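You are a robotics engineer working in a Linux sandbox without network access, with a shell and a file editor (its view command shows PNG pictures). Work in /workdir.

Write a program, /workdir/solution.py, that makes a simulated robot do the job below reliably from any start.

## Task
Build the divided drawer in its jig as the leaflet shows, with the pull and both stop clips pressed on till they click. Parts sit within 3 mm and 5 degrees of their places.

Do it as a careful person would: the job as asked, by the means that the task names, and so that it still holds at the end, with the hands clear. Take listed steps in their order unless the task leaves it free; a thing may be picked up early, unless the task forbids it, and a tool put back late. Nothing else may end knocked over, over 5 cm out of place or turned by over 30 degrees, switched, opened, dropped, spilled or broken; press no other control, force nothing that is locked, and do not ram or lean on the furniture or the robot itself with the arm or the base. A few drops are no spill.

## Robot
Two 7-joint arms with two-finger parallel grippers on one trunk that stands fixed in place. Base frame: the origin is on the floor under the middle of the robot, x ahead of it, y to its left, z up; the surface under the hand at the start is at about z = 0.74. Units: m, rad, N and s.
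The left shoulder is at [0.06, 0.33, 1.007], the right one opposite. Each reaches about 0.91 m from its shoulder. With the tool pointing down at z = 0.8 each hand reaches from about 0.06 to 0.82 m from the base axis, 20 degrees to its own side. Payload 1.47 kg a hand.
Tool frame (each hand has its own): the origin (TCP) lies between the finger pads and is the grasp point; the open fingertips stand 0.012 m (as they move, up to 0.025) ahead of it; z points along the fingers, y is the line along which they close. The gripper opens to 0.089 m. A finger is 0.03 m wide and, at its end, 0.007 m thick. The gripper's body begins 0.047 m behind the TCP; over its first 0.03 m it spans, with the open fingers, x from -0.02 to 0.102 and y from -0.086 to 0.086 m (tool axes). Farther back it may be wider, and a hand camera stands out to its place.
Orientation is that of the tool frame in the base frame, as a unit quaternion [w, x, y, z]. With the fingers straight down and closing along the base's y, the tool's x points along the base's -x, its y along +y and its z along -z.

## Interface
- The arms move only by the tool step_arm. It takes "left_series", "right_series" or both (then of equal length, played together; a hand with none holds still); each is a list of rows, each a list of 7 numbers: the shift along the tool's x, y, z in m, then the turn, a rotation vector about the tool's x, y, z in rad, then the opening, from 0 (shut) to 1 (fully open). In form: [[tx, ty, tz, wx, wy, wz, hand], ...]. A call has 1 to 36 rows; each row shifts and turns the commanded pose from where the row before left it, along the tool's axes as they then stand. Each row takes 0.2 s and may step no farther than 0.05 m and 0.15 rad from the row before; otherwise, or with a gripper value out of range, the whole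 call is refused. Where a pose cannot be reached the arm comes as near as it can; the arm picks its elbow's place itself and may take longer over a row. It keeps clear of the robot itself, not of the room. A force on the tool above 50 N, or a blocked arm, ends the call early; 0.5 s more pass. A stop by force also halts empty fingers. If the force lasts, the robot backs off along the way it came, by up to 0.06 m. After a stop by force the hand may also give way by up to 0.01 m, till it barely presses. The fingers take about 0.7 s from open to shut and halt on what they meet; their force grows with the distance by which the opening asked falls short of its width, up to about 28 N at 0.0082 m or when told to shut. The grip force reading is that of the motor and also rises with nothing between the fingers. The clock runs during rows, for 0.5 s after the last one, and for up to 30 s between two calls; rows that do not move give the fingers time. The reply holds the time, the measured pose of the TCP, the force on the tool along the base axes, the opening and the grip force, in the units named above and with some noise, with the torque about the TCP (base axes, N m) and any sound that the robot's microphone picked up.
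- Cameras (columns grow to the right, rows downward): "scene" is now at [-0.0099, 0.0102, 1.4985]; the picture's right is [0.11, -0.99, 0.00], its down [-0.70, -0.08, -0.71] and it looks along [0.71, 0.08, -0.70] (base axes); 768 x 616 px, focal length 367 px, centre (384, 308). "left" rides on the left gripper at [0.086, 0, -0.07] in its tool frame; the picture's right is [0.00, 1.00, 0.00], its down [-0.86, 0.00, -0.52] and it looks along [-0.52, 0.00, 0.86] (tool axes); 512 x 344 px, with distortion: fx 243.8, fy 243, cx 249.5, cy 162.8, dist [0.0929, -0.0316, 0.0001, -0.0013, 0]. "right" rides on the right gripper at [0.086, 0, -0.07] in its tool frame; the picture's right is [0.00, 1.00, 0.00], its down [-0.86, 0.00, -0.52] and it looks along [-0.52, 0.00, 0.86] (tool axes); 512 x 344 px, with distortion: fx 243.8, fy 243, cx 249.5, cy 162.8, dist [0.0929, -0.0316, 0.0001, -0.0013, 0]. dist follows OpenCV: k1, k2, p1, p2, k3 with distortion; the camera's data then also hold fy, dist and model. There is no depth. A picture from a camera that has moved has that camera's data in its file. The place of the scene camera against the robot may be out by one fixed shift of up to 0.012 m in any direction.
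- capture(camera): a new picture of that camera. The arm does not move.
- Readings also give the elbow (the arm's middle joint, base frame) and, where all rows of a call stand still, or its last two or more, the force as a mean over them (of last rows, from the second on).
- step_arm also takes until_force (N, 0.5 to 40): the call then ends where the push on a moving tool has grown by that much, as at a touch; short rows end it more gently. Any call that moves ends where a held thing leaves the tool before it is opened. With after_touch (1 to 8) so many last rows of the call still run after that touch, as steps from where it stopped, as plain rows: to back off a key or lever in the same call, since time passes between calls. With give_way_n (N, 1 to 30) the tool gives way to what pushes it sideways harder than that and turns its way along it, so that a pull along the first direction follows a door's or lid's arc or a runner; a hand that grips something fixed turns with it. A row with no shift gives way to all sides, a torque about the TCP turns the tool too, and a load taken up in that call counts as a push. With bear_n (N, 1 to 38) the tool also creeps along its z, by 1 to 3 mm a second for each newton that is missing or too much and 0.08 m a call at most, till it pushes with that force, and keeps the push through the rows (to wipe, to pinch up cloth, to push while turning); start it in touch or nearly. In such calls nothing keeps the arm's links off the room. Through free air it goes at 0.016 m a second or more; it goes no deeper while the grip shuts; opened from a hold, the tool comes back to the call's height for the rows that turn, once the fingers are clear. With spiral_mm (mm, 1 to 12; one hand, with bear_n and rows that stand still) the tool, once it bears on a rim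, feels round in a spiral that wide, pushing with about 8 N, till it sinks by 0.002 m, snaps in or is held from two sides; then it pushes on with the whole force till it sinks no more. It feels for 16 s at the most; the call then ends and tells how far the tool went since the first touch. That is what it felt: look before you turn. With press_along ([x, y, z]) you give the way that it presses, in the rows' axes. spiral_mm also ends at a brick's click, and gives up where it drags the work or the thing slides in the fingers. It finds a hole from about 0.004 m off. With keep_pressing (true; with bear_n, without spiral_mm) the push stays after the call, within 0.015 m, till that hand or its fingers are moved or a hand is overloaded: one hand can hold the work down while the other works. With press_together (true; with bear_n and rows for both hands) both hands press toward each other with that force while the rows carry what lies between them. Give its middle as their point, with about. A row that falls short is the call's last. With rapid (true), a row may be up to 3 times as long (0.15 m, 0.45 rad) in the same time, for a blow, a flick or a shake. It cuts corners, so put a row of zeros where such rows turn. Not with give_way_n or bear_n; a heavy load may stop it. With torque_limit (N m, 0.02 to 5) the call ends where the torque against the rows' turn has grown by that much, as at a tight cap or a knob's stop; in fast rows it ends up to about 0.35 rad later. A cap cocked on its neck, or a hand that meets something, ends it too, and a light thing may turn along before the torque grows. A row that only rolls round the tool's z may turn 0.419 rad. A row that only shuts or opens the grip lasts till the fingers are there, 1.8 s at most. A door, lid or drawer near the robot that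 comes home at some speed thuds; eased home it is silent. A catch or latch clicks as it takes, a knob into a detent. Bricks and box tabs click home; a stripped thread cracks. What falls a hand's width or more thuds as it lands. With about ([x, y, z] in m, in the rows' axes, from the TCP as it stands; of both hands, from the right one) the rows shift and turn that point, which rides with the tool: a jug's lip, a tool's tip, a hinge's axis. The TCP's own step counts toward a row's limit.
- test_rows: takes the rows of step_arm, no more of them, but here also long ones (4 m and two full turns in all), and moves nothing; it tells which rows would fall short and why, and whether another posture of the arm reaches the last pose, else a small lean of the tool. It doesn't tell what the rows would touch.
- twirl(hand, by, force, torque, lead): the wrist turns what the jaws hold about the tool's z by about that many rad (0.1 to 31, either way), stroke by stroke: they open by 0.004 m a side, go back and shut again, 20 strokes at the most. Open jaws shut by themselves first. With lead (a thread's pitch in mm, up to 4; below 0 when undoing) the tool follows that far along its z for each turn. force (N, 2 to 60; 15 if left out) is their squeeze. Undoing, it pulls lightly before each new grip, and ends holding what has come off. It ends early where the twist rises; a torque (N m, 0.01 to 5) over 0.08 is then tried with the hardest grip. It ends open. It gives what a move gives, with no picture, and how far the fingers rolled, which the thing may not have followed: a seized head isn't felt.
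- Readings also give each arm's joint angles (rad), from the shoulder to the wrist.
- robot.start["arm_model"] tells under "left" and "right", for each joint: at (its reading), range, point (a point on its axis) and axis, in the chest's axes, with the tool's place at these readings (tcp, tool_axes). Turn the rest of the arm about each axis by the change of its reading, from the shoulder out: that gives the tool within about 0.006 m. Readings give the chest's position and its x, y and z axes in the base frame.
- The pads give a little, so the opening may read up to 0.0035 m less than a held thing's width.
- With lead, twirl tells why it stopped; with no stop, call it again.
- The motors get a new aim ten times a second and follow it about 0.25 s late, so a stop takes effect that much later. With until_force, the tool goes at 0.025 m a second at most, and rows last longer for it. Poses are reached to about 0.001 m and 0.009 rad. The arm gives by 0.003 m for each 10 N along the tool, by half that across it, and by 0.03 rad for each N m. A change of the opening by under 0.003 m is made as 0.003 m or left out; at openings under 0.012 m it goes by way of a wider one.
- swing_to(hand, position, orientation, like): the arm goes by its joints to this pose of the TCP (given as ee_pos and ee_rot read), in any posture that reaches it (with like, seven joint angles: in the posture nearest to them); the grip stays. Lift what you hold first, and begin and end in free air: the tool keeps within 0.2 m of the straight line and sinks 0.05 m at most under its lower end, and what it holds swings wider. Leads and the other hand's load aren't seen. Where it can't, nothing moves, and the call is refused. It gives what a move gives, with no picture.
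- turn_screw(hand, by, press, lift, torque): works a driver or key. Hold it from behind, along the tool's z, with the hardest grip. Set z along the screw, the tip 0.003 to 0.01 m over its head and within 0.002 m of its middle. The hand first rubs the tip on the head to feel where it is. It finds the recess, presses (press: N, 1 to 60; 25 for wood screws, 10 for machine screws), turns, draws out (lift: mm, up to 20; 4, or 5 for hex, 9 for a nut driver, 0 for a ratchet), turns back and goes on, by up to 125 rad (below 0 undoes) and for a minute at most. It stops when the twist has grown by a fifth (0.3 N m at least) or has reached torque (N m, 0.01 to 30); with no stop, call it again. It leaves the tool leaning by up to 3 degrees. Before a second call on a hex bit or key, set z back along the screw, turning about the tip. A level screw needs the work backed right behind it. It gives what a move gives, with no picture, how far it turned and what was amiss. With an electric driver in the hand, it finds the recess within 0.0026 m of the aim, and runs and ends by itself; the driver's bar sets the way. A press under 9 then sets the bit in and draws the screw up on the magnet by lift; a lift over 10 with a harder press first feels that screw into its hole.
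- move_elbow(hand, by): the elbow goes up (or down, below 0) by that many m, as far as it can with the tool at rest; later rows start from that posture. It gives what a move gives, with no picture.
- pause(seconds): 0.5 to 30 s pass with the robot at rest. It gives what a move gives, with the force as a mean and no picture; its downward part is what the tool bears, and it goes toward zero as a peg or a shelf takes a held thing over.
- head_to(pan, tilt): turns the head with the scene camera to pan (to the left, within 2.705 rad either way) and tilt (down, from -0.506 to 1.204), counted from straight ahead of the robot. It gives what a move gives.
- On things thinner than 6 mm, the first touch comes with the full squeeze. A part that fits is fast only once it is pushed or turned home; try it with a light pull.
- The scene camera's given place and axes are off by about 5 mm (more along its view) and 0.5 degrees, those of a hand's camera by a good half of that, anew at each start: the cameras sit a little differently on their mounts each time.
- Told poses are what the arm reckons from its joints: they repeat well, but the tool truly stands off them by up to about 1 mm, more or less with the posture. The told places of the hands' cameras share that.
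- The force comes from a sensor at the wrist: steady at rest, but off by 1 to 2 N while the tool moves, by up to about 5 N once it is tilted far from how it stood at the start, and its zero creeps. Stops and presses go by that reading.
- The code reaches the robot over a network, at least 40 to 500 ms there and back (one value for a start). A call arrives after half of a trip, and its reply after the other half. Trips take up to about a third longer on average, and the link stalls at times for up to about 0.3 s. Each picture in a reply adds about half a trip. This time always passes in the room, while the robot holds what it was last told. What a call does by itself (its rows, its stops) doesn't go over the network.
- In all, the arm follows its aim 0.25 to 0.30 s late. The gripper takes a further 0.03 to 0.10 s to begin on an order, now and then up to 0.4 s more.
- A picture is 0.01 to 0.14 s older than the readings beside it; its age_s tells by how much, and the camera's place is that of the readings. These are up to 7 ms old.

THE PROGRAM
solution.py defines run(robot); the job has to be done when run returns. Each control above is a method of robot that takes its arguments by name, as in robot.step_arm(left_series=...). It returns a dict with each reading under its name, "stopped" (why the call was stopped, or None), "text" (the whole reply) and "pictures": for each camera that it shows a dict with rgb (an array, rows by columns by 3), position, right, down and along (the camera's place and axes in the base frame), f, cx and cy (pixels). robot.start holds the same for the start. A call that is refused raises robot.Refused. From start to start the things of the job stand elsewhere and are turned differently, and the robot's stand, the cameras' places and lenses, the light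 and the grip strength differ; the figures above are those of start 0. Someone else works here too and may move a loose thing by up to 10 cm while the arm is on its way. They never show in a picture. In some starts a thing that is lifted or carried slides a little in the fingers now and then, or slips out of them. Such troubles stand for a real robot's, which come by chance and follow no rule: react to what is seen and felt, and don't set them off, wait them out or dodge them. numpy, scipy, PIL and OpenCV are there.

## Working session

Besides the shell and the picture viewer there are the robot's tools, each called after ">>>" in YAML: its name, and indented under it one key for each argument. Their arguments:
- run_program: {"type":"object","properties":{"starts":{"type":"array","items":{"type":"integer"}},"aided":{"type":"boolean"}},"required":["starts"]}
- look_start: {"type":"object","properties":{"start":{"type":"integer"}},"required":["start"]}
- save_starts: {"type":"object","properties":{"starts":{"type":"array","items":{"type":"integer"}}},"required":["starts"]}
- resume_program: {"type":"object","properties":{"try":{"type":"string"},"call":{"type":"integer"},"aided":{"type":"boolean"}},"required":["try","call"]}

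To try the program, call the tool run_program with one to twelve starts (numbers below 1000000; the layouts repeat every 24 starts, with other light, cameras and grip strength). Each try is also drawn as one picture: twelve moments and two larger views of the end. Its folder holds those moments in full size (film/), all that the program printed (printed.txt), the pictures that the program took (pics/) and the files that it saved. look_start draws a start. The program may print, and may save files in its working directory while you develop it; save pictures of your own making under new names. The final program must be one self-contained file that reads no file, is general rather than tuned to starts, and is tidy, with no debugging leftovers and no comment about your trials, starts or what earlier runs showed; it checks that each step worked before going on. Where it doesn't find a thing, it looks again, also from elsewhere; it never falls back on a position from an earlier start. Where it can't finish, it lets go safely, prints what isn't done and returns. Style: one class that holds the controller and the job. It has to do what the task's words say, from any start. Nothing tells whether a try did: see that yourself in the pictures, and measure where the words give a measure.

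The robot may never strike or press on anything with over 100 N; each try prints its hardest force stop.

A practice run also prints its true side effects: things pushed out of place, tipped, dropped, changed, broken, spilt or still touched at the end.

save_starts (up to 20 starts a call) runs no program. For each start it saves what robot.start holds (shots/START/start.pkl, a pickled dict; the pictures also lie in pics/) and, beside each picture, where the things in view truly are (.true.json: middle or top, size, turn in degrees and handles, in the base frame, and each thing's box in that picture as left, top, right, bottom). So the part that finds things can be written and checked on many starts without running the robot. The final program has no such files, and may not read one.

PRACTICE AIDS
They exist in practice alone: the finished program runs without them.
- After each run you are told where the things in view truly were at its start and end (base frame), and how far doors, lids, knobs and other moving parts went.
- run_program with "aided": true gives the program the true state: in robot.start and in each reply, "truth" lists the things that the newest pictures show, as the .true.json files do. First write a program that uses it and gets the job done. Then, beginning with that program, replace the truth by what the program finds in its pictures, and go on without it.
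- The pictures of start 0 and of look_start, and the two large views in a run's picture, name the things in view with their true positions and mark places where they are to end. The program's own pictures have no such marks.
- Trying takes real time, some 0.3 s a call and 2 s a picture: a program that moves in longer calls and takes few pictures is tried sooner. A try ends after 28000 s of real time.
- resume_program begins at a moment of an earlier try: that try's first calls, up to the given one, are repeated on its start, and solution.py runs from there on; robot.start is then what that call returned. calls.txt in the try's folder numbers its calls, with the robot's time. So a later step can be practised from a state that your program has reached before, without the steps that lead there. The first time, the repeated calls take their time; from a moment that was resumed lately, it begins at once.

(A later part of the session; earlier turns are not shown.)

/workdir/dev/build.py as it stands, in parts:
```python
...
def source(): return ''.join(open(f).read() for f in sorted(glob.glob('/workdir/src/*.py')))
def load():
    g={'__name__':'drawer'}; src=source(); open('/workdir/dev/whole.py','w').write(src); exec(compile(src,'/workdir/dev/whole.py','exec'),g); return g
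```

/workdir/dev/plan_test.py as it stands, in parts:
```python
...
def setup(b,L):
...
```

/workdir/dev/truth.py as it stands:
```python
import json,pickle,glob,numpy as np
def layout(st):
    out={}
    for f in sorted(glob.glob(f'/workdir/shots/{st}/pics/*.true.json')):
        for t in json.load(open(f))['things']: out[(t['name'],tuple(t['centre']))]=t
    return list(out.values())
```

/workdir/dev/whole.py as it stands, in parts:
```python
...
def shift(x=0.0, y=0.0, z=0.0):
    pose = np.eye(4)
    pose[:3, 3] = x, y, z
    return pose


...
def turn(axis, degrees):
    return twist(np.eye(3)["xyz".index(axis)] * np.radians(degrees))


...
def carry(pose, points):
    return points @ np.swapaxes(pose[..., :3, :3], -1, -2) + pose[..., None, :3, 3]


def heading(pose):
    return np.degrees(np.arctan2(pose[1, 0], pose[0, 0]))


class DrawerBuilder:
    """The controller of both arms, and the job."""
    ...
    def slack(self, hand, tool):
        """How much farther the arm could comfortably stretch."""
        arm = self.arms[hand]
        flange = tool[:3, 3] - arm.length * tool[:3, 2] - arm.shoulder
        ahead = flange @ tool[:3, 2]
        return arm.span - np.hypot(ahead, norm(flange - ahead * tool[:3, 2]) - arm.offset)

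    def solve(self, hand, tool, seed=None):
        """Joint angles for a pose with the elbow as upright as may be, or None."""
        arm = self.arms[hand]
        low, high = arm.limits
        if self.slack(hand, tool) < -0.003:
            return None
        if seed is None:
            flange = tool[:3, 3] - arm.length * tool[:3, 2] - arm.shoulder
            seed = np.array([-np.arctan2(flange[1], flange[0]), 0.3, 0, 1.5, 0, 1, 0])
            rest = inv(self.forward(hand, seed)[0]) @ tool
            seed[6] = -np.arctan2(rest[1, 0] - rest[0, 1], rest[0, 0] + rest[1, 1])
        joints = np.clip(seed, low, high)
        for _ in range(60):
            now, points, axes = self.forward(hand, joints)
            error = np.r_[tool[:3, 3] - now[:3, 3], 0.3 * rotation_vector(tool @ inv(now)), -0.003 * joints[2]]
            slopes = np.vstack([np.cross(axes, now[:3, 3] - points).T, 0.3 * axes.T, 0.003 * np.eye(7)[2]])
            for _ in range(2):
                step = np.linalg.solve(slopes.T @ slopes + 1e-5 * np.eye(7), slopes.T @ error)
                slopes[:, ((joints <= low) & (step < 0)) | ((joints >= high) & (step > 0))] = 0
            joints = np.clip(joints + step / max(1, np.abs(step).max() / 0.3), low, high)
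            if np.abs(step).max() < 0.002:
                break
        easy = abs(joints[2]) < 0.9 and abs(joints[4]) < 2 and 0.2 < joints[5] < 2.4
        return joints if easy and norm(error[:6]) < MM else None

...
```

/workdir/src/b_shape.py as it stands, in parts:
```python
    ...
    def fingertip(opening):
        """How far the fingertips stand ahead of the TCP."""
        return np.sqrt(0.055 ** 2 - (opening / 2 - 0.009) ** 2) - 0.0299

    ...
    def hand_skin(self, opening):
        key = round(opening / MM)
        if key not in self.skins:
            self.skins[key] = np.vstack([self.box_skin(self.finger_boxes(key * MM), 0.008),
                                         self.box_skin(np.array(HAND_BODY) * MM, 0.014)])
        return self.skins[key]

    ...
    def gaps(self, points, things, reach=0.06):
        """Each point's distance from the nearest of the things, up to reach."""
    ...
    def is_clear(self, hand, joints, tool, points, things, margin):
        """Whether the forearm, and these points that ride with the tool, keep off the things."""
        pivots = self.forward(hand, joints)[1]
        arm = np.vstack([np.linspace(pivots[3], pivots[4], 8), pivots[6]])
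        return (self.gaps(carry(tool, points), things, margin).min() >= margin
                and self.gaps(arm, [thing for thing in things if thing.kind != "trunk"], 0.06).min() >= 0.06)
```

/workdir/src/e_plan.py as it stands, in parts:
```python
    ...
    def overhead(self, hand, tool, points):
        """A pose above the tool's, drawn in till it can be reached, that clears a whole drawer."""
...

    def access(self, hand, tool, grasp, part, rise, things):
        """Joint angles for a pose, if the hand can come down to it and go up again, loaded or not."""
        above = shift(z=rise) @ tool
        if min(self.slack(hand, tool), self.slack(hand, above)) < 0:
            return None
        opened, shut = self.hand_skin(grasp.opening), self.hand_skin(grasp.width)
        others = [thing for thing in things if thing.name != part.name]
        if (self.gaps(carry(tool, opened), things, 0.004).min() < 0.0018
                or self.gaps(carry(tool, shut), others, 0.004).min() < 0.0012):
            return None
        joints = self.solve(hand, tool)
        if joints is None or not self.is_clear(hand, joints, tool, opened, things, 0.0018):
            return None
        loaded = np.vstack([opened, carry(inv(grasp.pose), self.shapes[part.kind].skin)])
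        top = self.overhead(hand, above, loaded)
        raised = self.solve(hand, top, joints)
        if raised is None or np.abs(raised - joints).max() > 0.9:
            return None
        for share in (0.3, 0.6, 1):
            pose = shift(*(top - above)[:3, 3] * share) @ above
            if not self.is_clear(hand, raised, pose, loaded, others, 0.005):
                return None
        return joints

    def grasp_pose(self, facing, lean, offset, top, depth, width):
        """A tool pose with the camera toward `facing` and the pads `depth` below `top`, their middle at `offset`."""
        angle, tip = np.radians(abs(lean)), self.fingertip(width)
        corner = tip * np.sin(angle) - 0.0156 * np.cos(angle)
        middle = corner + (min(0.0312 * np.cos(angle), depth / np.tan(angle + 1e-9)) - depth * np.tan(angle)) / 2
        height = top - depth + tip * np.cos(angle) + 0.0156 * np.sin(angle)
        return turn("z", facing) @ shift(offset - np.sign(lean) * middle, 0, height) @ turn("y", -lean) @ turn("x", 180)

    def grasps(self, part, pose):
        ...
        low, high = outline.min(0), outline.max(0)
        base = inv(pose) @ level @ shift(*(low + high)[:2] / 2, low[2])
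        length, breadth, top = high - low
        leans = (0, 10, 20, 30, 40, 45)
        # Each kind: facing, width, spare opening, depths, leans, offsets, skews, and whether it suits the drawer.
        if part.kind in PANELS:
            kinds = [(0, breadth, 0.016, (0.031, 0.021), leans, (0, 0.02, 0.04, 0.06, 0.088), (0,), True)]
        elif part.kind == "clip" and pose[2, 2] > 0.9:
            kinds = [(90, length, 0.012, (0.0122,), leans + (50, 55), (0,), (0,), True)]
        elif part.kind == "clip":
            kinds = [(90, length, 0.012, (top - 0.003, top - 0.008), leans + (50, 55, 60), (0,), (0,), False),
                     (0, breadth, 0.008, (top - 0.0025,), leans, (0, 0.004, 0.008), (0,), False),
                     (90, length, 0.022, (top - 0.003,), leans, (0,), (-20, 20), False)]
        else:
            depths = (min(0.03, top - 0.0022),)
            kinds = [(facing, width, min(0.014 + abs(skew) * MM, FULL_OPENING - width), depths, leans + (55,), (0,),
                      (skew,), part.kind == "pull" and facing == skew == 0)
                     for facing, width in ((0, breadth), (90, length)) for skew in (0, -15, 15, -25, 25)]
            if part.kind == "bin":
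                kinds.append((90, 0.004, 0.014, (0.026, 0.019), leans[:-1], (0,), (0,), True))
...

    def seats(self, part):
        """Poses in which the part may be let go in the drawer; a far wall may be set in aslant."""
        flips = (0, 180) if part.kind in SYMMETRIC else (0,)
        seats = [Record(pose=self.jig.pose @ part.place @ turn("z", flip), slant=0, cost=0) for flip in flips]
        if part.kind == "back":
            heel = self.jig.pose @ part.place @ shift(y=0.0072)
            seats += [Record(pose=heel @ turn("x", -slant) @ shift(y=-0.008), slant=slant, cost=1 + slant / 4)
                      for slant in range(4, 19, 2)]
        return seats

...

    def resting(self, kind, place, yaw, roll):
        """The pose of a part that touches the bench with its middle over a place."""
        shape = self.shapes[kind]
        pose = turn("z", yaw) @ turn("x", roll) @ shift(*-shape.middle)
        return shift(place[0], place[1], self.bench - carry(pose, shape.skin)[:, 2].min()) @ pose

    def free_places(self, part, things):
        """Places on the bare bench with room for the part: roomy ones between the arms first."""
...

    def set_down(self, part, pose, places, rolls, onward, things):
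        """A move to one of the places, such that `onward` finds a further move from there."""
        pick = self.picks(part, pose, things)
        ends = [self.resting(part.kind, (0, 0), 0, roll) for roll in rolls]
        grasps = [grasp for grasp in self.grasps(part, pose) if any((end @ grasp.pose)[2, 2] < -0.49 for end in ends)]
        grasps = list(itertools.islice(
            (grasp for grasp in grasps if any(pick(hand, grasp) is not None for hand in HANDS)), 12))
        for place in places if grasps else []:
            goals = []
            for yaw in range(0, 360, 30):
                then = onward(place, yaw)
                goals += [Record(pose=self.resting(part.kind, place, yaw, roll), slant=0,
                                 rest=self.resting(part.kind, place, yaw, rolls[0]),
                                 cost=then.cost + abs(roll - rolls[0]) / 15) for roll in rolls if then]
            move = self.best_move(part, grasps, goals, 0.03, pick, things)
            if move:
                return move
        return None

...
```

```bash
cd /workdir; python3 - <<'E'
s=open('src/e_plan.py').read()
a=s.index('    def access(self'); b=s.index('    def grasp_pose(self')
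s=s[:a]+'''    def site(self, part, pose, things, rise=0.035, cost=0.0, slant=0, rest=None):
        """A pose at which a part is to be taken up or, if it has a `rest` to come to, let go."""
        itself = [] if rest is not None else [Record(name=part.name, kind=part.kind, pose=pose)]
        return Record(part=part, pose=pose, rest=rest, others=things, things=things + itself, rise=rise, cost=cost,
                      slant=slant, known={})

    def access(self, hand, grasp, site):
        """Joint angles at a site, if the hand can come down to it and go up again, loaded or not."""
        key = hand, id(grasp)
        if key not in site.known:
            site.known[key] = self.try_access(hand, grasp, site), grasp
        return site.known[key][0]

    def try_access(self, hand, grasp, site):
        tool = site.pose @ (grasp.approach if site.rest is None else grasp.pose)
        above = shift(z=site.rise) @ tool
        if min(self.slack(hand, tool), self.slack(hand, above)) < 0:
            return None
        opened, shut = self.hand_skin(grasp.opening), self.hand_skin(grasp.width)
        if (self.gaps(carry(tool, opened), site.things, 0.002).min() < 0.0018
                or self.gaps(carry(tool, shut), site.others, 0.002).min() < 0.0012):
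            return None
        joints = self.solve(hand, tool)
        if joints is None or not self.is_clear(hand, joints, tool, opened, site.things, 0.0018):
            return None
        loaded = np.vstack([opened, carry(inv(grasp.pose), self.shapes[site.part.kind].skin)])
        top = self.overhead(hand, above, loaded)
        raised = self.solve(hand, top, joints)
        if raised is None or np.abs(raised - joints).max() > 0.9:
            return None
        for share in (0.3, 0.6, 1):
            pose = shift(*(top - above)[:3, 3] * share) @ above
            if not self.is_clear(hand, raised, pose, loaded, site.others, 0.005):
                return None
        return joints

'''+s[b:]
s=s.replace('''            kinds = [(90, length, 0.012, (top - 0.003, top - 0.008), leans + (50, 55, 60), (0,), (0,), False),
''','''            kinds = [(90, length, 0.012, (top - 0.003, top - 0.008), leans, (0,), (0,), False),
                     (90, length, 0.012, (top - 0.003,), (50, 55, 60, 65), (0, 0.002, 0.004, 0.006), (0,), False),
''')
a=s.index('    def seats(self'); b=s.index('    def resting(self'); c=s.index('    def set_down(self')
s=s[:a]+'''    def seats(self, part, things):
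        """Sites at which the part may be let go in the drawer; a far wall may be set in aslant."""
        place, rise = self.jig.pose @ part.place, part.drop + 0.008
        seats = [self.site(part, place @ turn("z", flip), things, rise, rest=place @ turn("z", flip))
                 for flip in ((0, 180) if part.kind in SYMMETRIC else (0,))]
        if part.kind == "back":
            seats += [self.site(part, place @ shift(y=0.0072) @ turn("x", -slant) @ shift(y=-0.008), things, rise,
                                1 + slant / 4, slant, place) for slant in range(4, 19, 2)]
        return seats

    def best_move(self, start, grasps, goals):
        """The cheapest choice of hand, grasp and goal that works at both ends."""
        best = None
        for grasp, goal in sorted(itertools.product(grasps, goals), key=lambda pair: pair[0].cost + pair[1].cost):
            if best and grasp.cost + goal.cost >= best.cost:
                break
            for hand in HANDS:
                if (start.known.get((hand, id(grasp)), [True])[0] is None or self.access(hand, grasp, goal) is None
                        or self.access(hand, grasp, start) is None):
                    continue
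                ends = np.array([self.access(hand, grasp, site) for site in (start, goal)])
                cost = (grasp.cost + goal.cost + 0.1 * np.ptp(ends[:, 6]) + 0.5 * np.abs(ends[:, 2]).sum()
                        + 0.6 * np.maximum(1.1 - ends[:, 3], 0).sum() + 2 * np.maximum(ends[:, 3] - 2.7, 0).sum())
                if best is None or cost < best.cost:
                    best = Record(hand=hand, grasp=grasp, start=start, goal=goal, cost=cost, final=False)
        return best

'''+s[b:c]+'''    def fit_grasps(self, part, pose, rolls):
        """The grasps with which a part can be taken from the bench and set on it at one of these rolls."""
        ends = [self.resting(part.kind, (0, 0), 0, roll) for roll in rolls]
        return [grasp for grasp in self.grasps(part, pose) if any(
            carry(end @ grasp.pose, self.hand_skin(grasp.opening))[:, 2].min() > self.bench + 0.0018 for end in ends)]

    def set_down(self, start, grasps, places, rolls, onward):
        """A move to one of the places, such that `onward` finds a way on from there."""
        part = start.part
        grasps = list(itertools.islice(
            (grasp for grasp in grasps if any(self.access(hand, grasp, start) is not None for hand in HANDS)), 8))
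        for place in places if grasps else []:
            goals = []
            for yaw in range(0, 360, 30):
                rest = self.resting(part.kind, place, yaw, rolls[0])
                then = onward(self.site(part, rest, start.others))
                goals += [self.site(part, self.resting(part.kind, place, yaw, roll), start.others, rest=rest,
                                    cost=then.cost + abs(roll - rolls[0]) / 15) for roll in rolls if then]
            move = self.best_move(start, grasps, goals)
            if move:
                return move
        return None

    def next_move(self, part, things, direct=True):
        """The part's next move: into the drawer, or else to where, and how, it can go on from."""
        things = [thing for thing in things if thing.name != part.name]
        start, seats = self.site(part, part.pose, things), self.seats(part, things)
        finals = [grasp for grasp in self.grasps(part, np.eye(4)) if grasp.final]
        roll = np.degrees(np.arctan2(part.pose[2, 1], part.pose[2, 2]))
        upright = abs(roll) < 20
        move = direct and upright and self.best_move(start, finals, seats)
        if move:
            move.final = True
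            return move
        places = self.free_places(part, things)
        rolls = (0,) if upright else np.sign(roll) * np.array([0, 10, 15, 20])
        grasps = self.fit_grasps(part, part.pose, rolls)
        move = self.set_down(start, grasps, places, rolls, lambda site: self.best_move(site, finals, seats))
        if move or upright:
            return move
        return self.set_down(start, self.fit_grasps(part, part.pose, (roll,)), places, (roll,), lambda site: next(
            (grasp for grasp in grasps[:4] for hand in HANDS if self.access(hand, grasp, site) is not None), None))

'''
open('src/e_plan.py','w').write(s)
E
cat > dev/t2.py <<'E'
import sys; sys.path.insert(0,'/workdir/dev')
from plan_test import *
np.set_printoptions(precision=3,suppress=True,linewidth=170)
st=1
b=DrawerBuilder(Record(start=pickle.load(open(f'/workdir/shots/{st}/start.pkl','rb')))); setup(b,layout(st))
p=b.parts[12]
for r in (0,10,15,20,25):
  print(r)
  for g in b.fit_grasps(p,p.pose,(r,)):
    T=p.pose@g.pose; tip=carry(g.pose,np.array([[0,0,b.fingertip(.024)]]))[0]
    print('  ',round(np.degrees(np.arccos(-T[2,2]))),round(T[2,0],2),tip*1e3,round(g.cost,2), round(carry(T,b.hand_skin(g.opening))[:,2].min()-.74,4))
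E
python3 dev/t2.py; timeout 500 python3 dev/plan_test.py 1 10
```

```text
0
10
15
20
25
1 [ 0.41 -0.02] 2s L0 L0 R0 R0 L0 R0 L0 L0 R0 R0 R0 R10 NONE NONE
10 [ 0.46 -0.07] 3s L0 L0 R0 R0 R0 R0 L0 L0 R0 R0 R0 L10 NONE NONE
```

```bash
cd /workdir; cat > dev/t2.py <<'E'
import sys; sys.path.insert(0,'/workdir/dev')
from plan_test import *
np.set_printoptions(precision=1,suppress=True,linewidth=170)
st=1
b=DrawerBuilder(Record(start=pickle.load(open(f'/workdir/shots/{st}/start.pkl','rb')))); setup(b,layout(st))
p=b.parts[12]
for g in b.grasps(p,p.pose):
    T=p.pose@g.pose
    if -T[2,2]>.7 or -g.pose[2,2]<0: continue
    tip=carry(g.pose,np.array([[0,0,b.fingertip(.024)]]))[0]; sk=b.hand_skin(g.opening)
    o=[]
    for r in (10,20,25):
        z=carry(b.resting('clip',(0,0),0,r)@g.pose,sk)[:,2]; o.append((round((z.min()-.74)*1e3,1),sk[z.argmin()]*1e3))
    z=carry(T,sk)[:,2]
    print('  ',round(np.degrees(np.arccos(-T[2,2]))),round(T[2,0],2),tip*1e3,(round((z.min()-.74)*1e3,1),sk[z.argmin()]*1e3),*o)
E
python3 dev/t2.py | sed 's/np.float64//g; s/array//g'
```

```text
   50 0.77 [-0.  -3.8 -2.4] ((3.1), ([-15.6,  18. ,  24.4])) ((-52.6), ([113., -24., -63.])) ((-27.2), ([113., -24., -63.])) ((-14.1), ([113., -24., -63.]))
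   50 0.77 [-0.  -2.8 -0.7] ((3.1), ([-15.6,  18. ,  24.4])) ((-50.7), ([113., -24., -63.])) ((-25.2), ([113., -24., -63.])) ((-12.1), ([113., -24., -63.]))
   50 0.77 [-0.  -4.7 -4.2] ((3.1), ([-15.6,  18. ,  24.4])) ((-54.5), ([113., -24., -63.])) ((-29.2), ([113., -24., -63.])) ((-16.1), ([113., -24., -63.]))
   50 0.77 [-0.  -1.8  1.1] ((3.1), ([-15.6,  18. ,  24.4])) ((-48.8), ([113., -24., -63.])) ((-23.2), ([113., -24., -63.])) ((-10.1), ([113., -24., -63.]))
   50 0.77 [-0.  -5.7 -5.9] ((3.1), ([-15.6,  18. ,  24.4])) ((-56.4), ([113., -24., -63.])) ((-31.1), ([113., -24., -63.])) ((-18.1), ([113., -24., -63.]))
   55 0.82 [-0.  -4.7 -5.8] ((3.1), ([-15.6,  18. ,  24.4])) ((-44.2), ([113., -24., -63.])) ((-18.3), ([113., -24., -63.])) ((-11.6), ([15.6, 18. , 24.4]))
   50 0.77 [-0.  -0.9  2.8] ((3.1), ([-15.6,  18. ,  24.4])) ((-46.9), ([113., -24., -63.])) ((-21.2), ([113., -24., -63.])) ((-8.1), ([113., -24., -63.]))
   50 0.77 [-0.  -6.7 -7.7] ((3.1), ([-15.6,  18. ,  24.4])) ((-58.2), ([113., -24., -63.])) ((-33.1), ([113., -24., -63.])) ((-20.1), ([113., -24., -63.]))
   55 0.82 [-0.  -3.7 -4. ] ((3.1), ([-15.6,  18. ,  24.4])) ((-42.3), ([113., -24., -63.])) ((-16.3), ([113., -24., -63.])) ((-9.6), ([15.6, 18. , 24.4]))
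   55 0.82 [-0.  -5.6 -7.5] ((3.1), ([-15.6,  18. ,  24.4])) ((-46.1), ([113., -24., -63.])) ((-20.2), ([113., -24., -63.])) ((-13.6), ([15.6, 18. , 24.4]))
   55 0.82 [-0.  -2.7 -2.3] ((3.1), ([-15.6,  18. ,  24.4])) ((-40.4), ([113., -24., -63.])) ((-14.3), ([113., -24., -63.])) ((-7.7), ([15.6, 18. , 24.4]))
   55 0.82 [-0.  -6.6 -9.3] ((3.1), ([-15.6,  18. ,  24.4])) ((-48.0), ([113., -24., -63.])) ((-22.2), ([113., -24., -63.])) ((-15.6), ([15.6, 18. , 24.4]))
   60 0.87 [-0.  -6.  -9.6] ((3.0), ([-15.6,  18. ,  24.4])) ((-36.0), ([113., -24., -63.])) ((-16.4), ([15.6, 18. , 24.4])) ((-14.6), ([15.6, 18. , 24.4]))
   55 0.82 [-0.  -1.8 -0.5] ((3.1), ([-15.6,  18. ,  24.4])) ((-38.5), ([113., -24., -63.])) ((-12.3), ([113., -24., -63.])) ((-5.7), ([15.6, 18. , 24.4]))
   55 0.82 [ -0.   -7.6 -11. ] ((3.1), ([-15.6,  18. ,  24.4])) ((-49.8), ([113., -24., -63.])) ((-24.2), ([113., -24., -63.])) ((-17.6), ([15.6, 18. , 24.4]))
   60 0.87 [-0.  -5.  -7.9] ((3.0), ([-15.6,  18. ,  24.4])) ((-34.2), ([113., -24., -63.])) ((-14.5), ([15.6, 18. , 24.4])) ((-12.6), ([15.6, 18. , 24.4]))
   60 0.87 [ -0.   -6.9 -11.4] ((3.0), ([-15.6,  18. ,  24.4])) ((-37.9), ([113., -24., -63.])) ((-18.4), ([15.6, 18. , 24.4])) ((-16.6), ([15.6, 18. , 24.4]))
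   60 0.87 [-0.  -4.  -6.1] ((3.0), ([-15.6,  18. ,  24.4])) ((-32.3), ([113., -24., -63.])) ((-12.5), ([15.6, 18. , 24.4])) ((-10.6), ([15.6, 18. , 24.4]))
   60 0.87 [ -0.   -7.9 -13.1] ((3.0), ([-15.6,  18. ,  24.4])) ((-39.8), ([113., -24., -63.])) ((-20.4), ([15.6, 18. , 24.4])) ((-18.5), ([15.6, 18. , 24.4]))
   65 0.91 [ -0.   -7.9 -14.4] ((3.0), ([-15.6,  18. ,  24.4])) ((-28.7), ([113., -24., -63.])) ((-20.5), ([15.6, 18. , 24.4])) ((-18.5), ([15.6, 18. , 24.4]))
   60 0.87 [-0.  -3.1 -4.4] ((3.0), ([-15.6,  18. ,  24.4])) ((-30.4), ([113., -24., -63.])) ((-10.5), ([15.6, 18. , 24.4])) ((-8.6), ([15.6, 18. , 24.4]))
   60 0.87 [ -0.   -8.9 -14.9] ((3.0), ([-15.6,  18. ,  24.4])) ((-41.7), ([113., -24., -63.])) ((-22.4), ([15.6, 18. , 24.4])) ((-20.5), ([15.6, 18. , 24.4]))
   65 0.91 [ -0.   -6.9 -12.6] ((3.0), ([-15.6,  18. ,  24.4])) ((-26.8), ([113., -24., -63.])) ((-18.5), ([15.6, 18. , 24.4])) ((-16.5), ([15.6, 18. , 24.4]))
   65 0.91 [ -0.   -8.9 -16.1] ((3.0), ([-15.6,  18. ,  24.4])) ((-30.6), ([113., -24., -63.])) ((-22.4), ([15.6, 18. , 24.4])) ((-20.5), ([15.6, 18. , 24.4]))
   65 0.91 [ -0.   -6.  -10.9] ((3.0), ([-15.6,  18. ,  24.4])) ((-24.9), ([113., -24., -63.])) ((-16.5), ([15.6, 18. , 24.4])) ((-14.5), ([15.6, 18. , 24.4]))
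   65 0.91 [ -0.   -9.8 -17.9] ((3.0), ([-15.6,  18. ,  24.4])) ((-32.5), ([113., -24., -63.])) ((-24.4), ([15.6, 18. , 24.4])) ((-22.5), ([15.6, 18. , 24.4]))
   65 0.91 [-0.  -5.  -9.1] ((3.0), ([-15.6,  18. ,  24.4])) ((-23.1), ([113., -24., -63.])) ((-14.5), ([15.6, 18. , 24.4])) ((-12.5), ([15.6, 18. , 24.4]))
   65 0.91 [ -0.  -10.8 -19.6] ((3.0), ([-15.6,  18. ,  24.4])) ((-34.4), ([113., -24., -63.])) ((-26.4), ([15.6, 18. , 24.4])) ((-24.5), ([15.6, 18. , 24.4]))
```

```bash
cd /workdir; python3 - <<'E'
s=open('src/e_plan.py').read()
s=s.replace('''                     (90, length, 0.012, (top - 0.003,), (50, 55, 60, 65), (0, 0.002, 0.004, 0.006), (0,), False),
''','')
s=s.replace("leans + (50, 55), (0,), (0,), True)]","leans, (0,), (0,), True)]")
a=s.index('    def fit_grasps(self'); b=s.index('    def set_down(self')
s=s[:a]+s[b:]
s=s.replace('''    def seats(self''','''    def righting_grasps(self, side):
        """Grasps on the ends of a fallen clip, from so far aside that the hand can stand it up."""
        width = self.shapes["clip"].size[0]
        poses = {slope: shift(0, side * 0.0042, 0.0083) @ turn("x", -side * slope) @ turn("z", side * 90)
                 @ turn("x", 180) @ shift(z=-self.fingertip(width)) for slope in (59, 64, 55)}
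        return [Record(pose=pose, approach=pose, width=width, opening=width + 0.012, cost=abs(slope - 60) / 10)
                for slope, pose in poses.items()]

    def seats(self''')
a=s.index('        rolls = (0,) if upright')
s=s[:a]+'''        grasps = self.grasps(part, part.pose) if upright else self.righting_grasps(np.sign(roll))
        rolls = (0,) if upright else np.sign(roll) * np.array([0, 20, 25])
        move = self.set_down(start, grasps, places, rolls, lambda site: self.best_move(site, finals, seats))
        if move or upright:
            return move
        return self.set_down(start, self.grasps(part, part.pose), places, (roll,), lambda site: next(
            (grasp for grasp in grasps for hand in HANDS if self.access(hand, grasp, site) is not None), None))

'''
open('src/e_plan.py','w').write(s)
E
(timeout 560 python3 dev/plan_test.py 0 1 2 3 4 5 6 7 8 9 10 11 > dev/p1.txt 2>&1 &  timeout 560 python3 dev/plan_test.py 12 13 14 15 16 17 18 19 20 21 22 23 > dev/p2.txt 2>&1; wait); cat dev/p1.txt dev/p2.txt
```

```text
/workdir/dev/plan_test.py:26: RuntimeWarning: invalid value encountered in arccos
  ln=lambda T:int(round(np.degrees(np.arccos(-T[2,2]))*np.sign(T[2,0]+1e-9)))
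Traceback (most recent call last):
  File "/workdir/dev/plan_test.py", line 44, in <module>
    o.append(describe(b,p,m))
             ~~~~~~~~^^^^^^^
  File "/workdir/dev/plan_test.py", line 27, in describe
    s=f"{m.hand[0].upper()}{ln(T)}"
                            ~~^^^
  File "/workdir/dev/plan_test.py", line 26, in <lambda>
    ln=lambda T:int(round(np.degrees(np.arccos(-T[2,2]))*np.sign(T[2,0]+1e-9)))
                    ~~~~~^^^^^^^^^^^^^^^^^^^^^^^^^^^^^^^^^^^^^^^^^^^^^^^^^^^^^
ValueError: cannot convert float NaN to integer
12 [ 0.66 -0.02] 5s L20s8 L0 R20 R0 R0 L0 L10 L0 R20skew>20w50@-182,20+L10 R10 R0 R30 R60>-34w24@-197,30+L10 R60>-34w24@-197,30+R10
13 [0.71 0.03] 8s L20s14 L0 R20o58 R0 R10 L0 L10o-88 L0 R30skew>30w50@-181,-122+L10 R0>0w4@-180,-120+L20 R10>10w50@-181,-121+R20 R0 NONE L0>0w32@-179,-32+R60>-39w24@-199,-19+R30
14 [0.46 0.03] 6s L0 L0 R0 R0 L0 L0 L0 L0 R0 R0 R0 L10 R0>0w32@140,-218+R60>-39w24@151,-239+R0 R0>0w24@140,-218+R60>-39w24@151,-239+R0
15 [0.71 0.08] 9s L20s12 L0 NONE R10 R20 L0 L20 L0 R0>0w4@-180,10+L10 R20skew>20w50@-182,9+L20 R20 R30skew>30w42@-184,13+R0 R10>10w24@-180,-80+R60>-39w24@-180,-102+L20 R60>-39w24@-180,-102+L30
16 [0.66 0.08] 7s L20o38 L0 L20o38 R0 R0 L0 L0 L0 R40 R20 R20 R0 L0>0w24@-178,-80+L60>-39w24@-202,-80+L10 R0>0w24@-178,-80+L60>-39w24@-202,-80+R20
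17 [ 0.66 -0.12] 15s L20o38s14 L0 R0 R0 R0 L10 R20 L10 R20 R0 R30skew>30w50@-181,122+R0 R0skew>0w42@-180,120+R0 R0>0w32@-184,118+L60>-39w24@-202,120+R20 R0>0w24@-179,122+L60>-39w24@-199,109+R10
18 [ 0.66 -0.12] 14s L20o38s14 L0 R0 R0 R0 L10 R20 L10 NONE R10skew>10w50@-181,119+R0 R45skew>45w50@-181,121+R0 R0 R0>0w24@-178,120+L60>-39w24@-180,142+R20 R10>10w32@-182,118+L60>-39w24@-199,109+R10
19 [ 0.71 -0.02] 7s L20s18 L0 R20o18 R0 R0 L10 NONE L10 R30>30w4@-187,20+L20 R20 R45skew>45w50@-181,21+R10 R20 R60>-39w24@-199,31+L20 R60>-39w24@-199,31+R20
20 [0.56 0.03] 5s L0 L0 R10 R0 R0 L0 L0 L0 R10 NONE R20 R0 R0>0w24@-179,-28+L60>-39w24@-202,-30+L0 R55>-39w24@-180,-52+L10
21 [ 0.66 -0.02] 6s L20s8 L0 R20 R0 R0 L0 L10 L0 R20 R10 R0 R0skew>0w42@-180,20+R0 NONE R0>0w24@-178,20+L60>-39w24@-199,9+R10
22 [0.46 0.03] 6s L0 L0 R0 R0 L0 L0 L0 L0 R0 R0 R0 R0 L60>-39w24@-199,-41+R0 R0>0w24@140,-218+R60>-39w24@151,-239+R0
23 [ 0.61 -0.07] 6s L10o87 L0 R0 R0 R0 L0 L0 L0 R10 R0 R10skew>10w50@-181,69+R0 R0 L60>-39w24@-180,92+L10 R60>-39w24@-199,81+R0
```

```bash
cd /workdir; sed -i 's/np.arccos(-T\[2,2\])/np.arccos(min(1,-T[2,2]))/' dev/plan_test.py; timeout 560 python3 dev/plan_test.py 0 1 2 3 4 5 6 7 8 9 10 11 > dev/p1.txt 2>&1; cat dev/p1.txt
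cat > dev/why.py <<'E'
import sys; sys.path.insert(0,'/workdir/dev')
from plan_test import *
from collections import Counter
def why(self, hand, grasp, site):
        tool = site.pose @ (grasp.approach if site.rest is None else grasp.pose)
        above = shift(z=site.rise) @ tool
        if self.slack(hand, tool)<0: return 'slack'
        if self.slack(hand, above) < 0: return 'slackup'
        opened, shut = self.hand_skin(grasp.opening), self.hand_skin(grasp.width)
        def who(P,ths,m): return ','.join(t.name for t in ths if self.gaps(P,[t],0.01).min()<m)
        w=who(carry(tool, opened), site.things,.0018) or who(carry(tool, shut), site.others,.0012)
        if w: return 'gap '+w
        joints = self.solve(hand, tool)
        if joints is None: return 'ik'
        if not self.is_clear(hand, joints, tool, opened, site.things, 0.0018): return 'arm'
        loaded = np.vstack([opened, carry(inv(grasp.pose), self.shapes[site.part.kind].skin)])
        top = self.overhead(hand, above, loaded)
        raised = self.solve(hand, top, joints)
        if raised is None or np.abs(raised - joints).max() > 0.9: return 'raise'
        for share in (0.3, 0.6, 1):
            pose = shift(*(top - above)[:3, 3] * share) @ above
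            if not self.is_clear(hand, raised, pose, loaded, site.others, 0.005): return 'lift '+who(carry(pose,loaded),site.others,.005)
        return 'ok'
for arg in sys.argv[1:]:
    st,i=map(int,arg.split(':'))
    b=DrawerBuilder(Record(start=pickle.load(open(f'/workdir/shots/{st}/start.pkl','rb')))); setup(b,layout(st))
    for p in b.parts[:i]: p.pose=b.jig.pose@p.place
    p=b.parts[i]; th=[t for t in b.things() if t is not p]
    print('==',st,p.name,(p.pose-b.jig.pose)[:2,3].round(3),round(heading(p.pose)),'jig',b.jig.pose[:2,3].round(2),'leaf',[((t.pose-b.jig.pose)[:2,3].round(3)) for t in th if t.kind=='leaflet'])
    s=b.site(p,p.pose,th); G=b.grasps(p,p.pose)
    for h in HANDS:
        print(' pick',h,Counter(why(b,h,g,s) for g in G).most_common(7))
        print(' seat',h,Counter(why(b,h,g,x) for g in b.grasps(p,np.eye(4)) if g.final for x in b.seats(p,th)).most_common(7))
E
python3 dev/why.py 13:12 15:2 18:8 19:6 20:9 21:12 | cut -c1-330
```

```text
0 [0.61 0.08] 7s L0 L0 L20 R0 R0 L0 L0 L0 R0skew>0w50@-160,-240+L0 R10 R30>30w50@-160,-237+R0 R0 R0>0w24@-178,-79+L60>-39w24@-202,-80+L0 L55>-39w24@-199,-91+R10
1 [ 0.41 -0.02] 7s L0 L0 R0 R0 L0 R0 L0 L0 R0 R0 R0 R10 R0>0w24@180,-178+R60>-39w24@191,-199+R0 R0>0w24@180,-178+R60>-39w24@191,-199+R0
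2 [ 0.66 -0.02] 6s L20s8 L0 R20 R0 R0 L0 L10 L0 R20 R10 R30 L10 L0>0w24@-178,20+L60>-39w24@-202,20+L10 R60>-34w24@-197,30+R10
3 [0.46 0.03] 5s L0 L0 R0 R0 L0 L0 L0 L0 R0 R0 R0 R0 NONE L60>-39w24@180,-128+R0
4 [0.61 0.03] 6s L10 L0 R20 R0 R0 L0 L0 L0 NONE R10 R20 L0 L30skew>30w24@-200,-97+L60>-39w24@-202,-30+L0 L60>-39w24@-199,-41+R0
5 [ 0.66 -0.02] 7s L20s8 L0 R20 R0 R0 L0 L10 L0 R20 R10 R0 R20skew>20w42@-186,20+L0 R60>-34w24@-197,30+L10 R0>0w24@-178,20+L60>-39w24@-199,9+R10
6 [ 0.51 -0.02] 6s L0 L0 R0 R0 R0 L0 L0 L0 R20 R30skew>30w50@148,249+L0 R0 L0 L0>0w24@180,22+R60>-39w24@180,-2+R0 R60>-39w24@180,-2+R0
7 [0.46 0.03] 6s L0 L0 R0 R0 L0 L0 L0 L0 R0 R0 R0 R10 R0>0w24@122,-220+L60>-39w24@101,-231+R0 R0>0w24@121,-218+R55>-39w24@131,-239+R0
8 [0.71 0.08] 6s L20s12 L0 NONE R10 R20 L0 L20 L0 R45skew>45w50@-181,-79+L10 L20 R20 R0 NONE R0>0w24@-179,-78+L60>-39w24@-191,-61+R30
9 [ 0.71 -0.07] 8s L20o58s18 L0 R20 R0 R0 L10 R45 L20 R40 R20 NONE R0 NONE R30>30w24@-182,73+R60>-39w24@-199,81+R20
10 [ 0.46 -0.07] 3s L0 L0 R0 R0 R0 R0 L0 L0 R0 R0 R0 L10 L60>-39w24@180,92+R0 R60>-39w24@180,48+L10
11 [ 0.71 -0.07] 8s L20o58s18 L0 R20 R0 R0 L10 R45 L20 R30 R20 R30skew>30w50@-181,68+R10 R0 NONE R60>-39w24@-199,81+R20
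== 13 left clip [-0.148  0.019] 143 jig [0.71 0.03] leaf [array([0.184, 0.05 ])]
 pick left [('gap jig,front,pull', 36), ('gap front,pull', 16), ('slack', 12), ('ik', 10), ('gap front', 8), ('gap jig,front,left short divider,pull', 5), ('gap jig,front', 5)]
 seat left [('slack', 16), ('ok', 6), ('ik', 2)]
 pick right [('gap jig,front,pull', 32), ('slack', 19), ('gap front,pull', 14), ('lift pull', 9), ('gap front', 8), ('gap jig,front,left short divider,pull', 6), ('gap jig,front', 5)]
 seat right [('slack', 24)]
== 15 left side [ 0.    -0.268] 180 jig [0.71 0.08] leaf [array([0.184, 0.05 ])]
 pick left [('slack', 151), ('ok', 17)]
 seat left [('ok', 64), ('slack', 64), ('ik', 38), ('slackup', 2)]
 pick right [('ok', 65), ('slack', 65), ('ik', 37), ('slackup', 1)]
 seat right [('slack', 160), ('ok', 8)]
== 18 green bin [ 0.265 -0.22 ] 176 jig [ 0.66 -0.12] leaf [array([0.184, 0.05 ])]
 pick left [('slack', 160)]
 seat left [('slack', 28), ('ok', 12)]
 pick right [('slack', 160)]
 seat right [('slack', 24), ('ok', 16)]
== 19 far long divider [-0.01   0.268] 0 jig [ 0.71 -0.02] leaf [array([0.184, 0.05 ])]
 pick left [('slack', 74), ('ok', 61), ('ik', 42), ('gap rack,rack', 20), ('gap rack,rack,rack', 12), ('gap rack', 6), ('slackup', 1)]
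 seat left [('slack', 362), ('gap left short divider', 16), ('ok', 14), ('slackup', 10), ('gap back,left side,left short divider', 10), ('gap back', 6), ('gap back,left short divider', 4)]
 pick right [('slack', 211), ('ik', 4), ('raise', 1)]
 seat right [('slack', 322), ('gap right short divider', 26), ('ik', 16), ('slackup', 14), ('gap back,left short divider', 10), ('gap back,right side,right short divider', 10), ('gap left short divider', 10)]
== 20 yellow bin [ 0.23  -0.212] -53 jig [0.56 0.03] leaf [array([0.184, 0.05 ])]
 pick left [('slack', 160)]
 seat left [('ok', 28), ('slack', 12)]
 pick right [('slack', 107), ('gap leaflet', 26), ('gap leaflet,yellow bin', 21), ('gap yellow bin', 4), ('lift leaflet', 1), ('slackup', 1)]
 seat right [('ok', 24), ('slack', 12), ('slackup', 4)]
== 21 left clip [ 0.1   -0.185] -105 jig [ 0.66 -0.02] leaf [array([0.184, 0.05 ])]
 pick left [('slack', 108)]
 seat left [('slack', 14), ('ok', 10)]
 pick right [('slack', 45), ('gap jig,rack', 14), ('gap jig', 12), ('gap jig,bottom,rack,back,right side', 6), ('gap jig,rack,back,right side,far long divider,blue bin', 5), ('gap jig,bottom,back,right side,blue bin', 5), ('gap jig,rack,back,right side,blue bin', 4)]
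 seat right [('slack', 18), ('ok', 6)]
```

```bash
cd /workdir; cat >> dev/why.py <<'E'
    if p.kind in PANELS:
      for h in HANDS:
        C=Counter((why(b,h,g,s),why(b,h,g,x)) for g in G for x in b.seats(p,th))
        print(' both',h,[(k,v) for k,v in C.most_common() if 'ok' in k])
      print(b.next_move(p,b.things()) is not None)
E
python3 dev/why.py 15:2 19:6 4:8 9:10 | cut -c1-430
```

```text
== 15 left side [ 0.    -0.268] 180 jig [0.71 0.08] leaf [array([0.184, 0.05 ])]
 pick left [('slack', 151), ('ok', 17)]
 seat left [('ok', 64), ('slack', 64), ('ik', 38), ('slackup', 2)]
 pick right [('ok', 65), ('slack', 65), ('ik', 37), ('slackup', 1)]
 seat right [('slack', 160), ('ok', 8)]
 both left [(('slack', 'ok'), 64), (('ok', 'ik'), 17)]
 both right [(('ok', 'slack'), 65), (('ik', 'ok'), 8)]
False
== 19 far long divider [-0.01   0.268] 0 jig [ 0.71 -0.02] leaf [array([0.184, 0.05 ])]
 pick left [('slack', 74), ('ok', 61), ('ik', 42), ('gap rack,rack', 20), ('gap rack,rack,rack', 12), ('gap rack', 6), ('slackup', 1)]
 seat left [('slack', 362), ('gap left short divider', 16), ('ok', 14), ('slackup', 10), ('gap back,left side,left short divider', 10), ('gap back', 6), ('gap back,left short divider', 4)]
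 pick right [('slack', 211), ('ik', 4), ('raise', 1)]
 seat right [('slack', 322), ('gap right short divider', 26), ('ik', 16), ('slackup', 14), ('gap back,left short divider', 10), ('gap back,right side,right short divider', 10), ('gap left short divider', 10)]
 both left [(('ok', 'slack'), 121), (('ik', 'ok'), 7), (('slack', 'ok'), 7), (('ok', 'slackup'), 1)]
 both right [(('ik', 'ok'), 2), (('slack', 'ok'), 2)]
False
== 4 green bin [ 0.231 -0.159] 37 jig [0.61 0.03] leaf [array([0.184, 0.05 ])]
 pick left [('slack', 160)]
 seat left [('ok', 24), ('slack', 12), ('ik', 4)]
 pick right [('slack', 140), ('gap leaflet', 17), ('gap leaflet,green bin', 3)]
 seat right [('slack', 28), ('ok', 12)]
== 9 blue bin [ 0.198 -0.414] -143 jig [ 0.71 -0.07] leaf [array([0.184, 0.05 ])]
 pick left [('slack', 160)]
 seat left [('slack', 40)]
 pick right [('slack', 160)]
 seat right [('slack', 24), ('ok', 12), ('ik', 4)]
```

```bash
cd /workdir; cat > dev/t2.py <<'E'
import sys; sys.path.insert(0,'/workdir/dev')
from plan_test import *
import inspect
np.set_printoptions(precision=2,suppress=True,linewidth=170)
st=15
src=build.source().replace("return joints if easy and norm(error[:6]) < MM else None","return joints, easy, error[:6]*1e3")
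g={}; exec(src,g)
b=g['DrawerBuilder'](Record(start=pickle.load(open(f'/workdir/shots/{st}/start.pkl','rb'))))
for lean in (0,10,20,30,40,45,55,65):
  for y in (.214,.0):
    T=shift(.66,y,.81)@turn('y',-lean)@turn('x',180)
    print(lean,y,round(b.slack('left',T),3),b.solve('left',T))
E
python3 dev/t2.py
```

```text
0 0.214 0.1 (array([ 0.19,  0.65, -0.  ,  1.59,  0.  ,  0.9 ,  0.19]), np.True_, array([ 0.06, -0.01, -0.02,  0.  ,  0.  , -0.  ]))
0 0.0 0.027 (array([ 0.5 ,  0.94, -0.  ,  1.09,  0.  ,  1.11,  0.5 ]), np.True_, array([ 0., -0.,  0.,  0.,  0., -0.]))
10 0.214 0.143 (array([ 0.2 ,  0.55, -0.01,  1.81, -0.05,  0.61,  0.24]), np.True_, array([-0., -0., -0.,  0.,  0., -0.]))
10 0.0 0.064 (array([ 0.53,  0.8 , -0.01,  1.38, -0.11,  0.82,  0.6 ]), np.True_, array([-0.,  0., -0.,  0.,  0.,  0.]))
20 0.214 0.181 (array([ 0.2 ,  0.5 , -0.01,  1.98, -0.2 ,  0.33,  0.37]), np.True_, array([-0., -0., -0.,  0.,  0.,  0.]))
20 0.0 0.098 (array([ 0.54,  0.72, -0.01,  1.57, -0.32,  0.57,  0.79]), np.True_, array([-0.,  0., -0.,  0.,  0.,  0.]))
30 0.214 0.213 (array([ 0.14,  0.49, -0.01,  2.07, -0.75,  0.09,  0.87]), np.False_, array([-0., -0., -0.,  0., -0.,  0.]))
30 0.0 0.127 (array([ 0.53,  0.68, -0.01,  1.69, -0.71,  0.39,  1.14]), np.True_, array([-0., -0., -0.,  0.,  0., -0.]))
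40 0.214 0.237 (array([ 0.39,  0.55, -0.01,  2.12,  0.91, -0.3 , -0.59]), np.False_, array([ 0., -0.,  0.,  0.,  0.,  0.]))
40 0.0 0.15 (array([ 0.52,  0.68, -0.  ,  1.72, -1.25,  0.34,  1.64]), np.True_, array([-0.,  0., -0.,  0.,  0., -0.]))
45 0.214 0.245 (array([ 0.36,  0.57, -0.01,  2.2 ,  0.58, -0.45, -0.28]), np.False_, array([ 0., -0., -0.,  0.,  0.,  0.]))
45 0.0 0.158 (array([ 0.53,  0.68, -0.  ,  1.73, -1.5 ,  0.36,  1.89]), np.True_, array([-0.,  0., -0.,  0.,  0., -0.]))
55 0.214 0.254 (array([ 0.34,  0.66, -0.01,  2.25,  0.41, -0.74, -0.11]), np.False_, array([-0., -0., -0.,  0.,  0., -0.]))
55 0.0 0.17 (array([ 0.57,  0.68, -0.  ,  1.76, -1.9 ,  0.48,  2.29]), np.True_, array([-0.,  0., -0.,  0.,  0., -0.]))
65 0.214 0.253 (array([ 0.34,  0.79, -0.  ,  2.23,  0.36, -1.02, -0.04]), np.False_, array([-0., -0., -0.,  0.,  0., -0.]))
65 0.0 0.176 (array([ 0.62,  0.69, -0.  ,  1.81, -2.14,  0.67,  2.55]), np.False_, array([-0.,  0., -0.,  0.,  0., -0.]))
```

```bash
cd /workdir; cat > dev/t2.py <<'E'
import sys; sys.path.insert(0,'/workdir/dev')
from plan_test import *
R=[]
for st in range(24):
    L=layout(st)
    for t in L:
        if t['name'] in('drawer bin','stop clip','edge pull'):
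            d=np.array(t['centre'][:2])-[.06,-.33]; az=np.degrees(np.arctan2(d[1],d[0]))
            R.append((round(norm(d),3),st,t['name'],t['centre'][:2],round((t['yaw']-az+90)%180-90)))
R.sort(reverse=True)
for r in R[:26]:print(*r)
print(len(R)); 
for r in R[-8:]:print(*r)
E
python3 dev/t2.py
```

```text
0.865 18 drawer bin [0.925, -0.34] -3
0.862 9 drawer bin [0.908, -0.484] 47
0.854 18 drawer bin [0.874, -0.588] 35
0.85 19 drawer bin [0.91, -0.326] 37
0.839 8 drawer bin [0.898, -0.359] -55
0.835 8 stop clip [0.857, -0.08] -6
0.833 9 drawer bin [0.893, -0.326] 84
0.83 16 drawer bin [0.889, -0.293] 82
0.828 19 drawer bin [0.874, -0.179] -80
0.827 2 drawer bin [0.881, -0.428] -87
0.822 13 drawer bin [0.871, -0.466] -27
0.821 9 stop clip [0.845, -0.572] -89
0.82 11 drawer bin [0.841, -0.58] 40
0.809 15 edge pull [0.866, -0.399] 28
0.806 4 drawer bin [0.841, -0.129] 23
0.803 17 drawer bin [0.847, -0.491] -45
0.801 0 drawer bin [0.859, -0.273] -11
0.794 12 drawer bin [0.844, -0.454] 35
0.792 6 drawer bin [0.85, -0.391] -26
0.787 5 edge pull [0.843, -0.408] 29
0.783 15 drawer bin [0.842, -0.297] -3
0.783 4 drawer bin [0.842, -0.298] -82
0.778 17 drawer bin [0.838, -0.35] -67
0.769 21 drawer bin [0.828, -0.282] 67
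0.761 16 drawer bin [0.814, -0.227] -90
0.759 19 edge pull [0.809, -0.452] 28
144
0.276 1 stop clip [0.232, -0.114] 45
0.266 3 stop clip [0.285, -0.188] 57
0.256 22 edge pull [0.302, -0.415] -32
0.253 10 edge pull [0.293, -0.231] -69
0.252 7 drawer bin [0.301, -0.402] 0
0.24 3 edge pull [0.283, -0.42] -9
0.224 1 edge pull [0.24, -0.463] -1
0.217 14 edge pull [0.273, -0.373] 62
```

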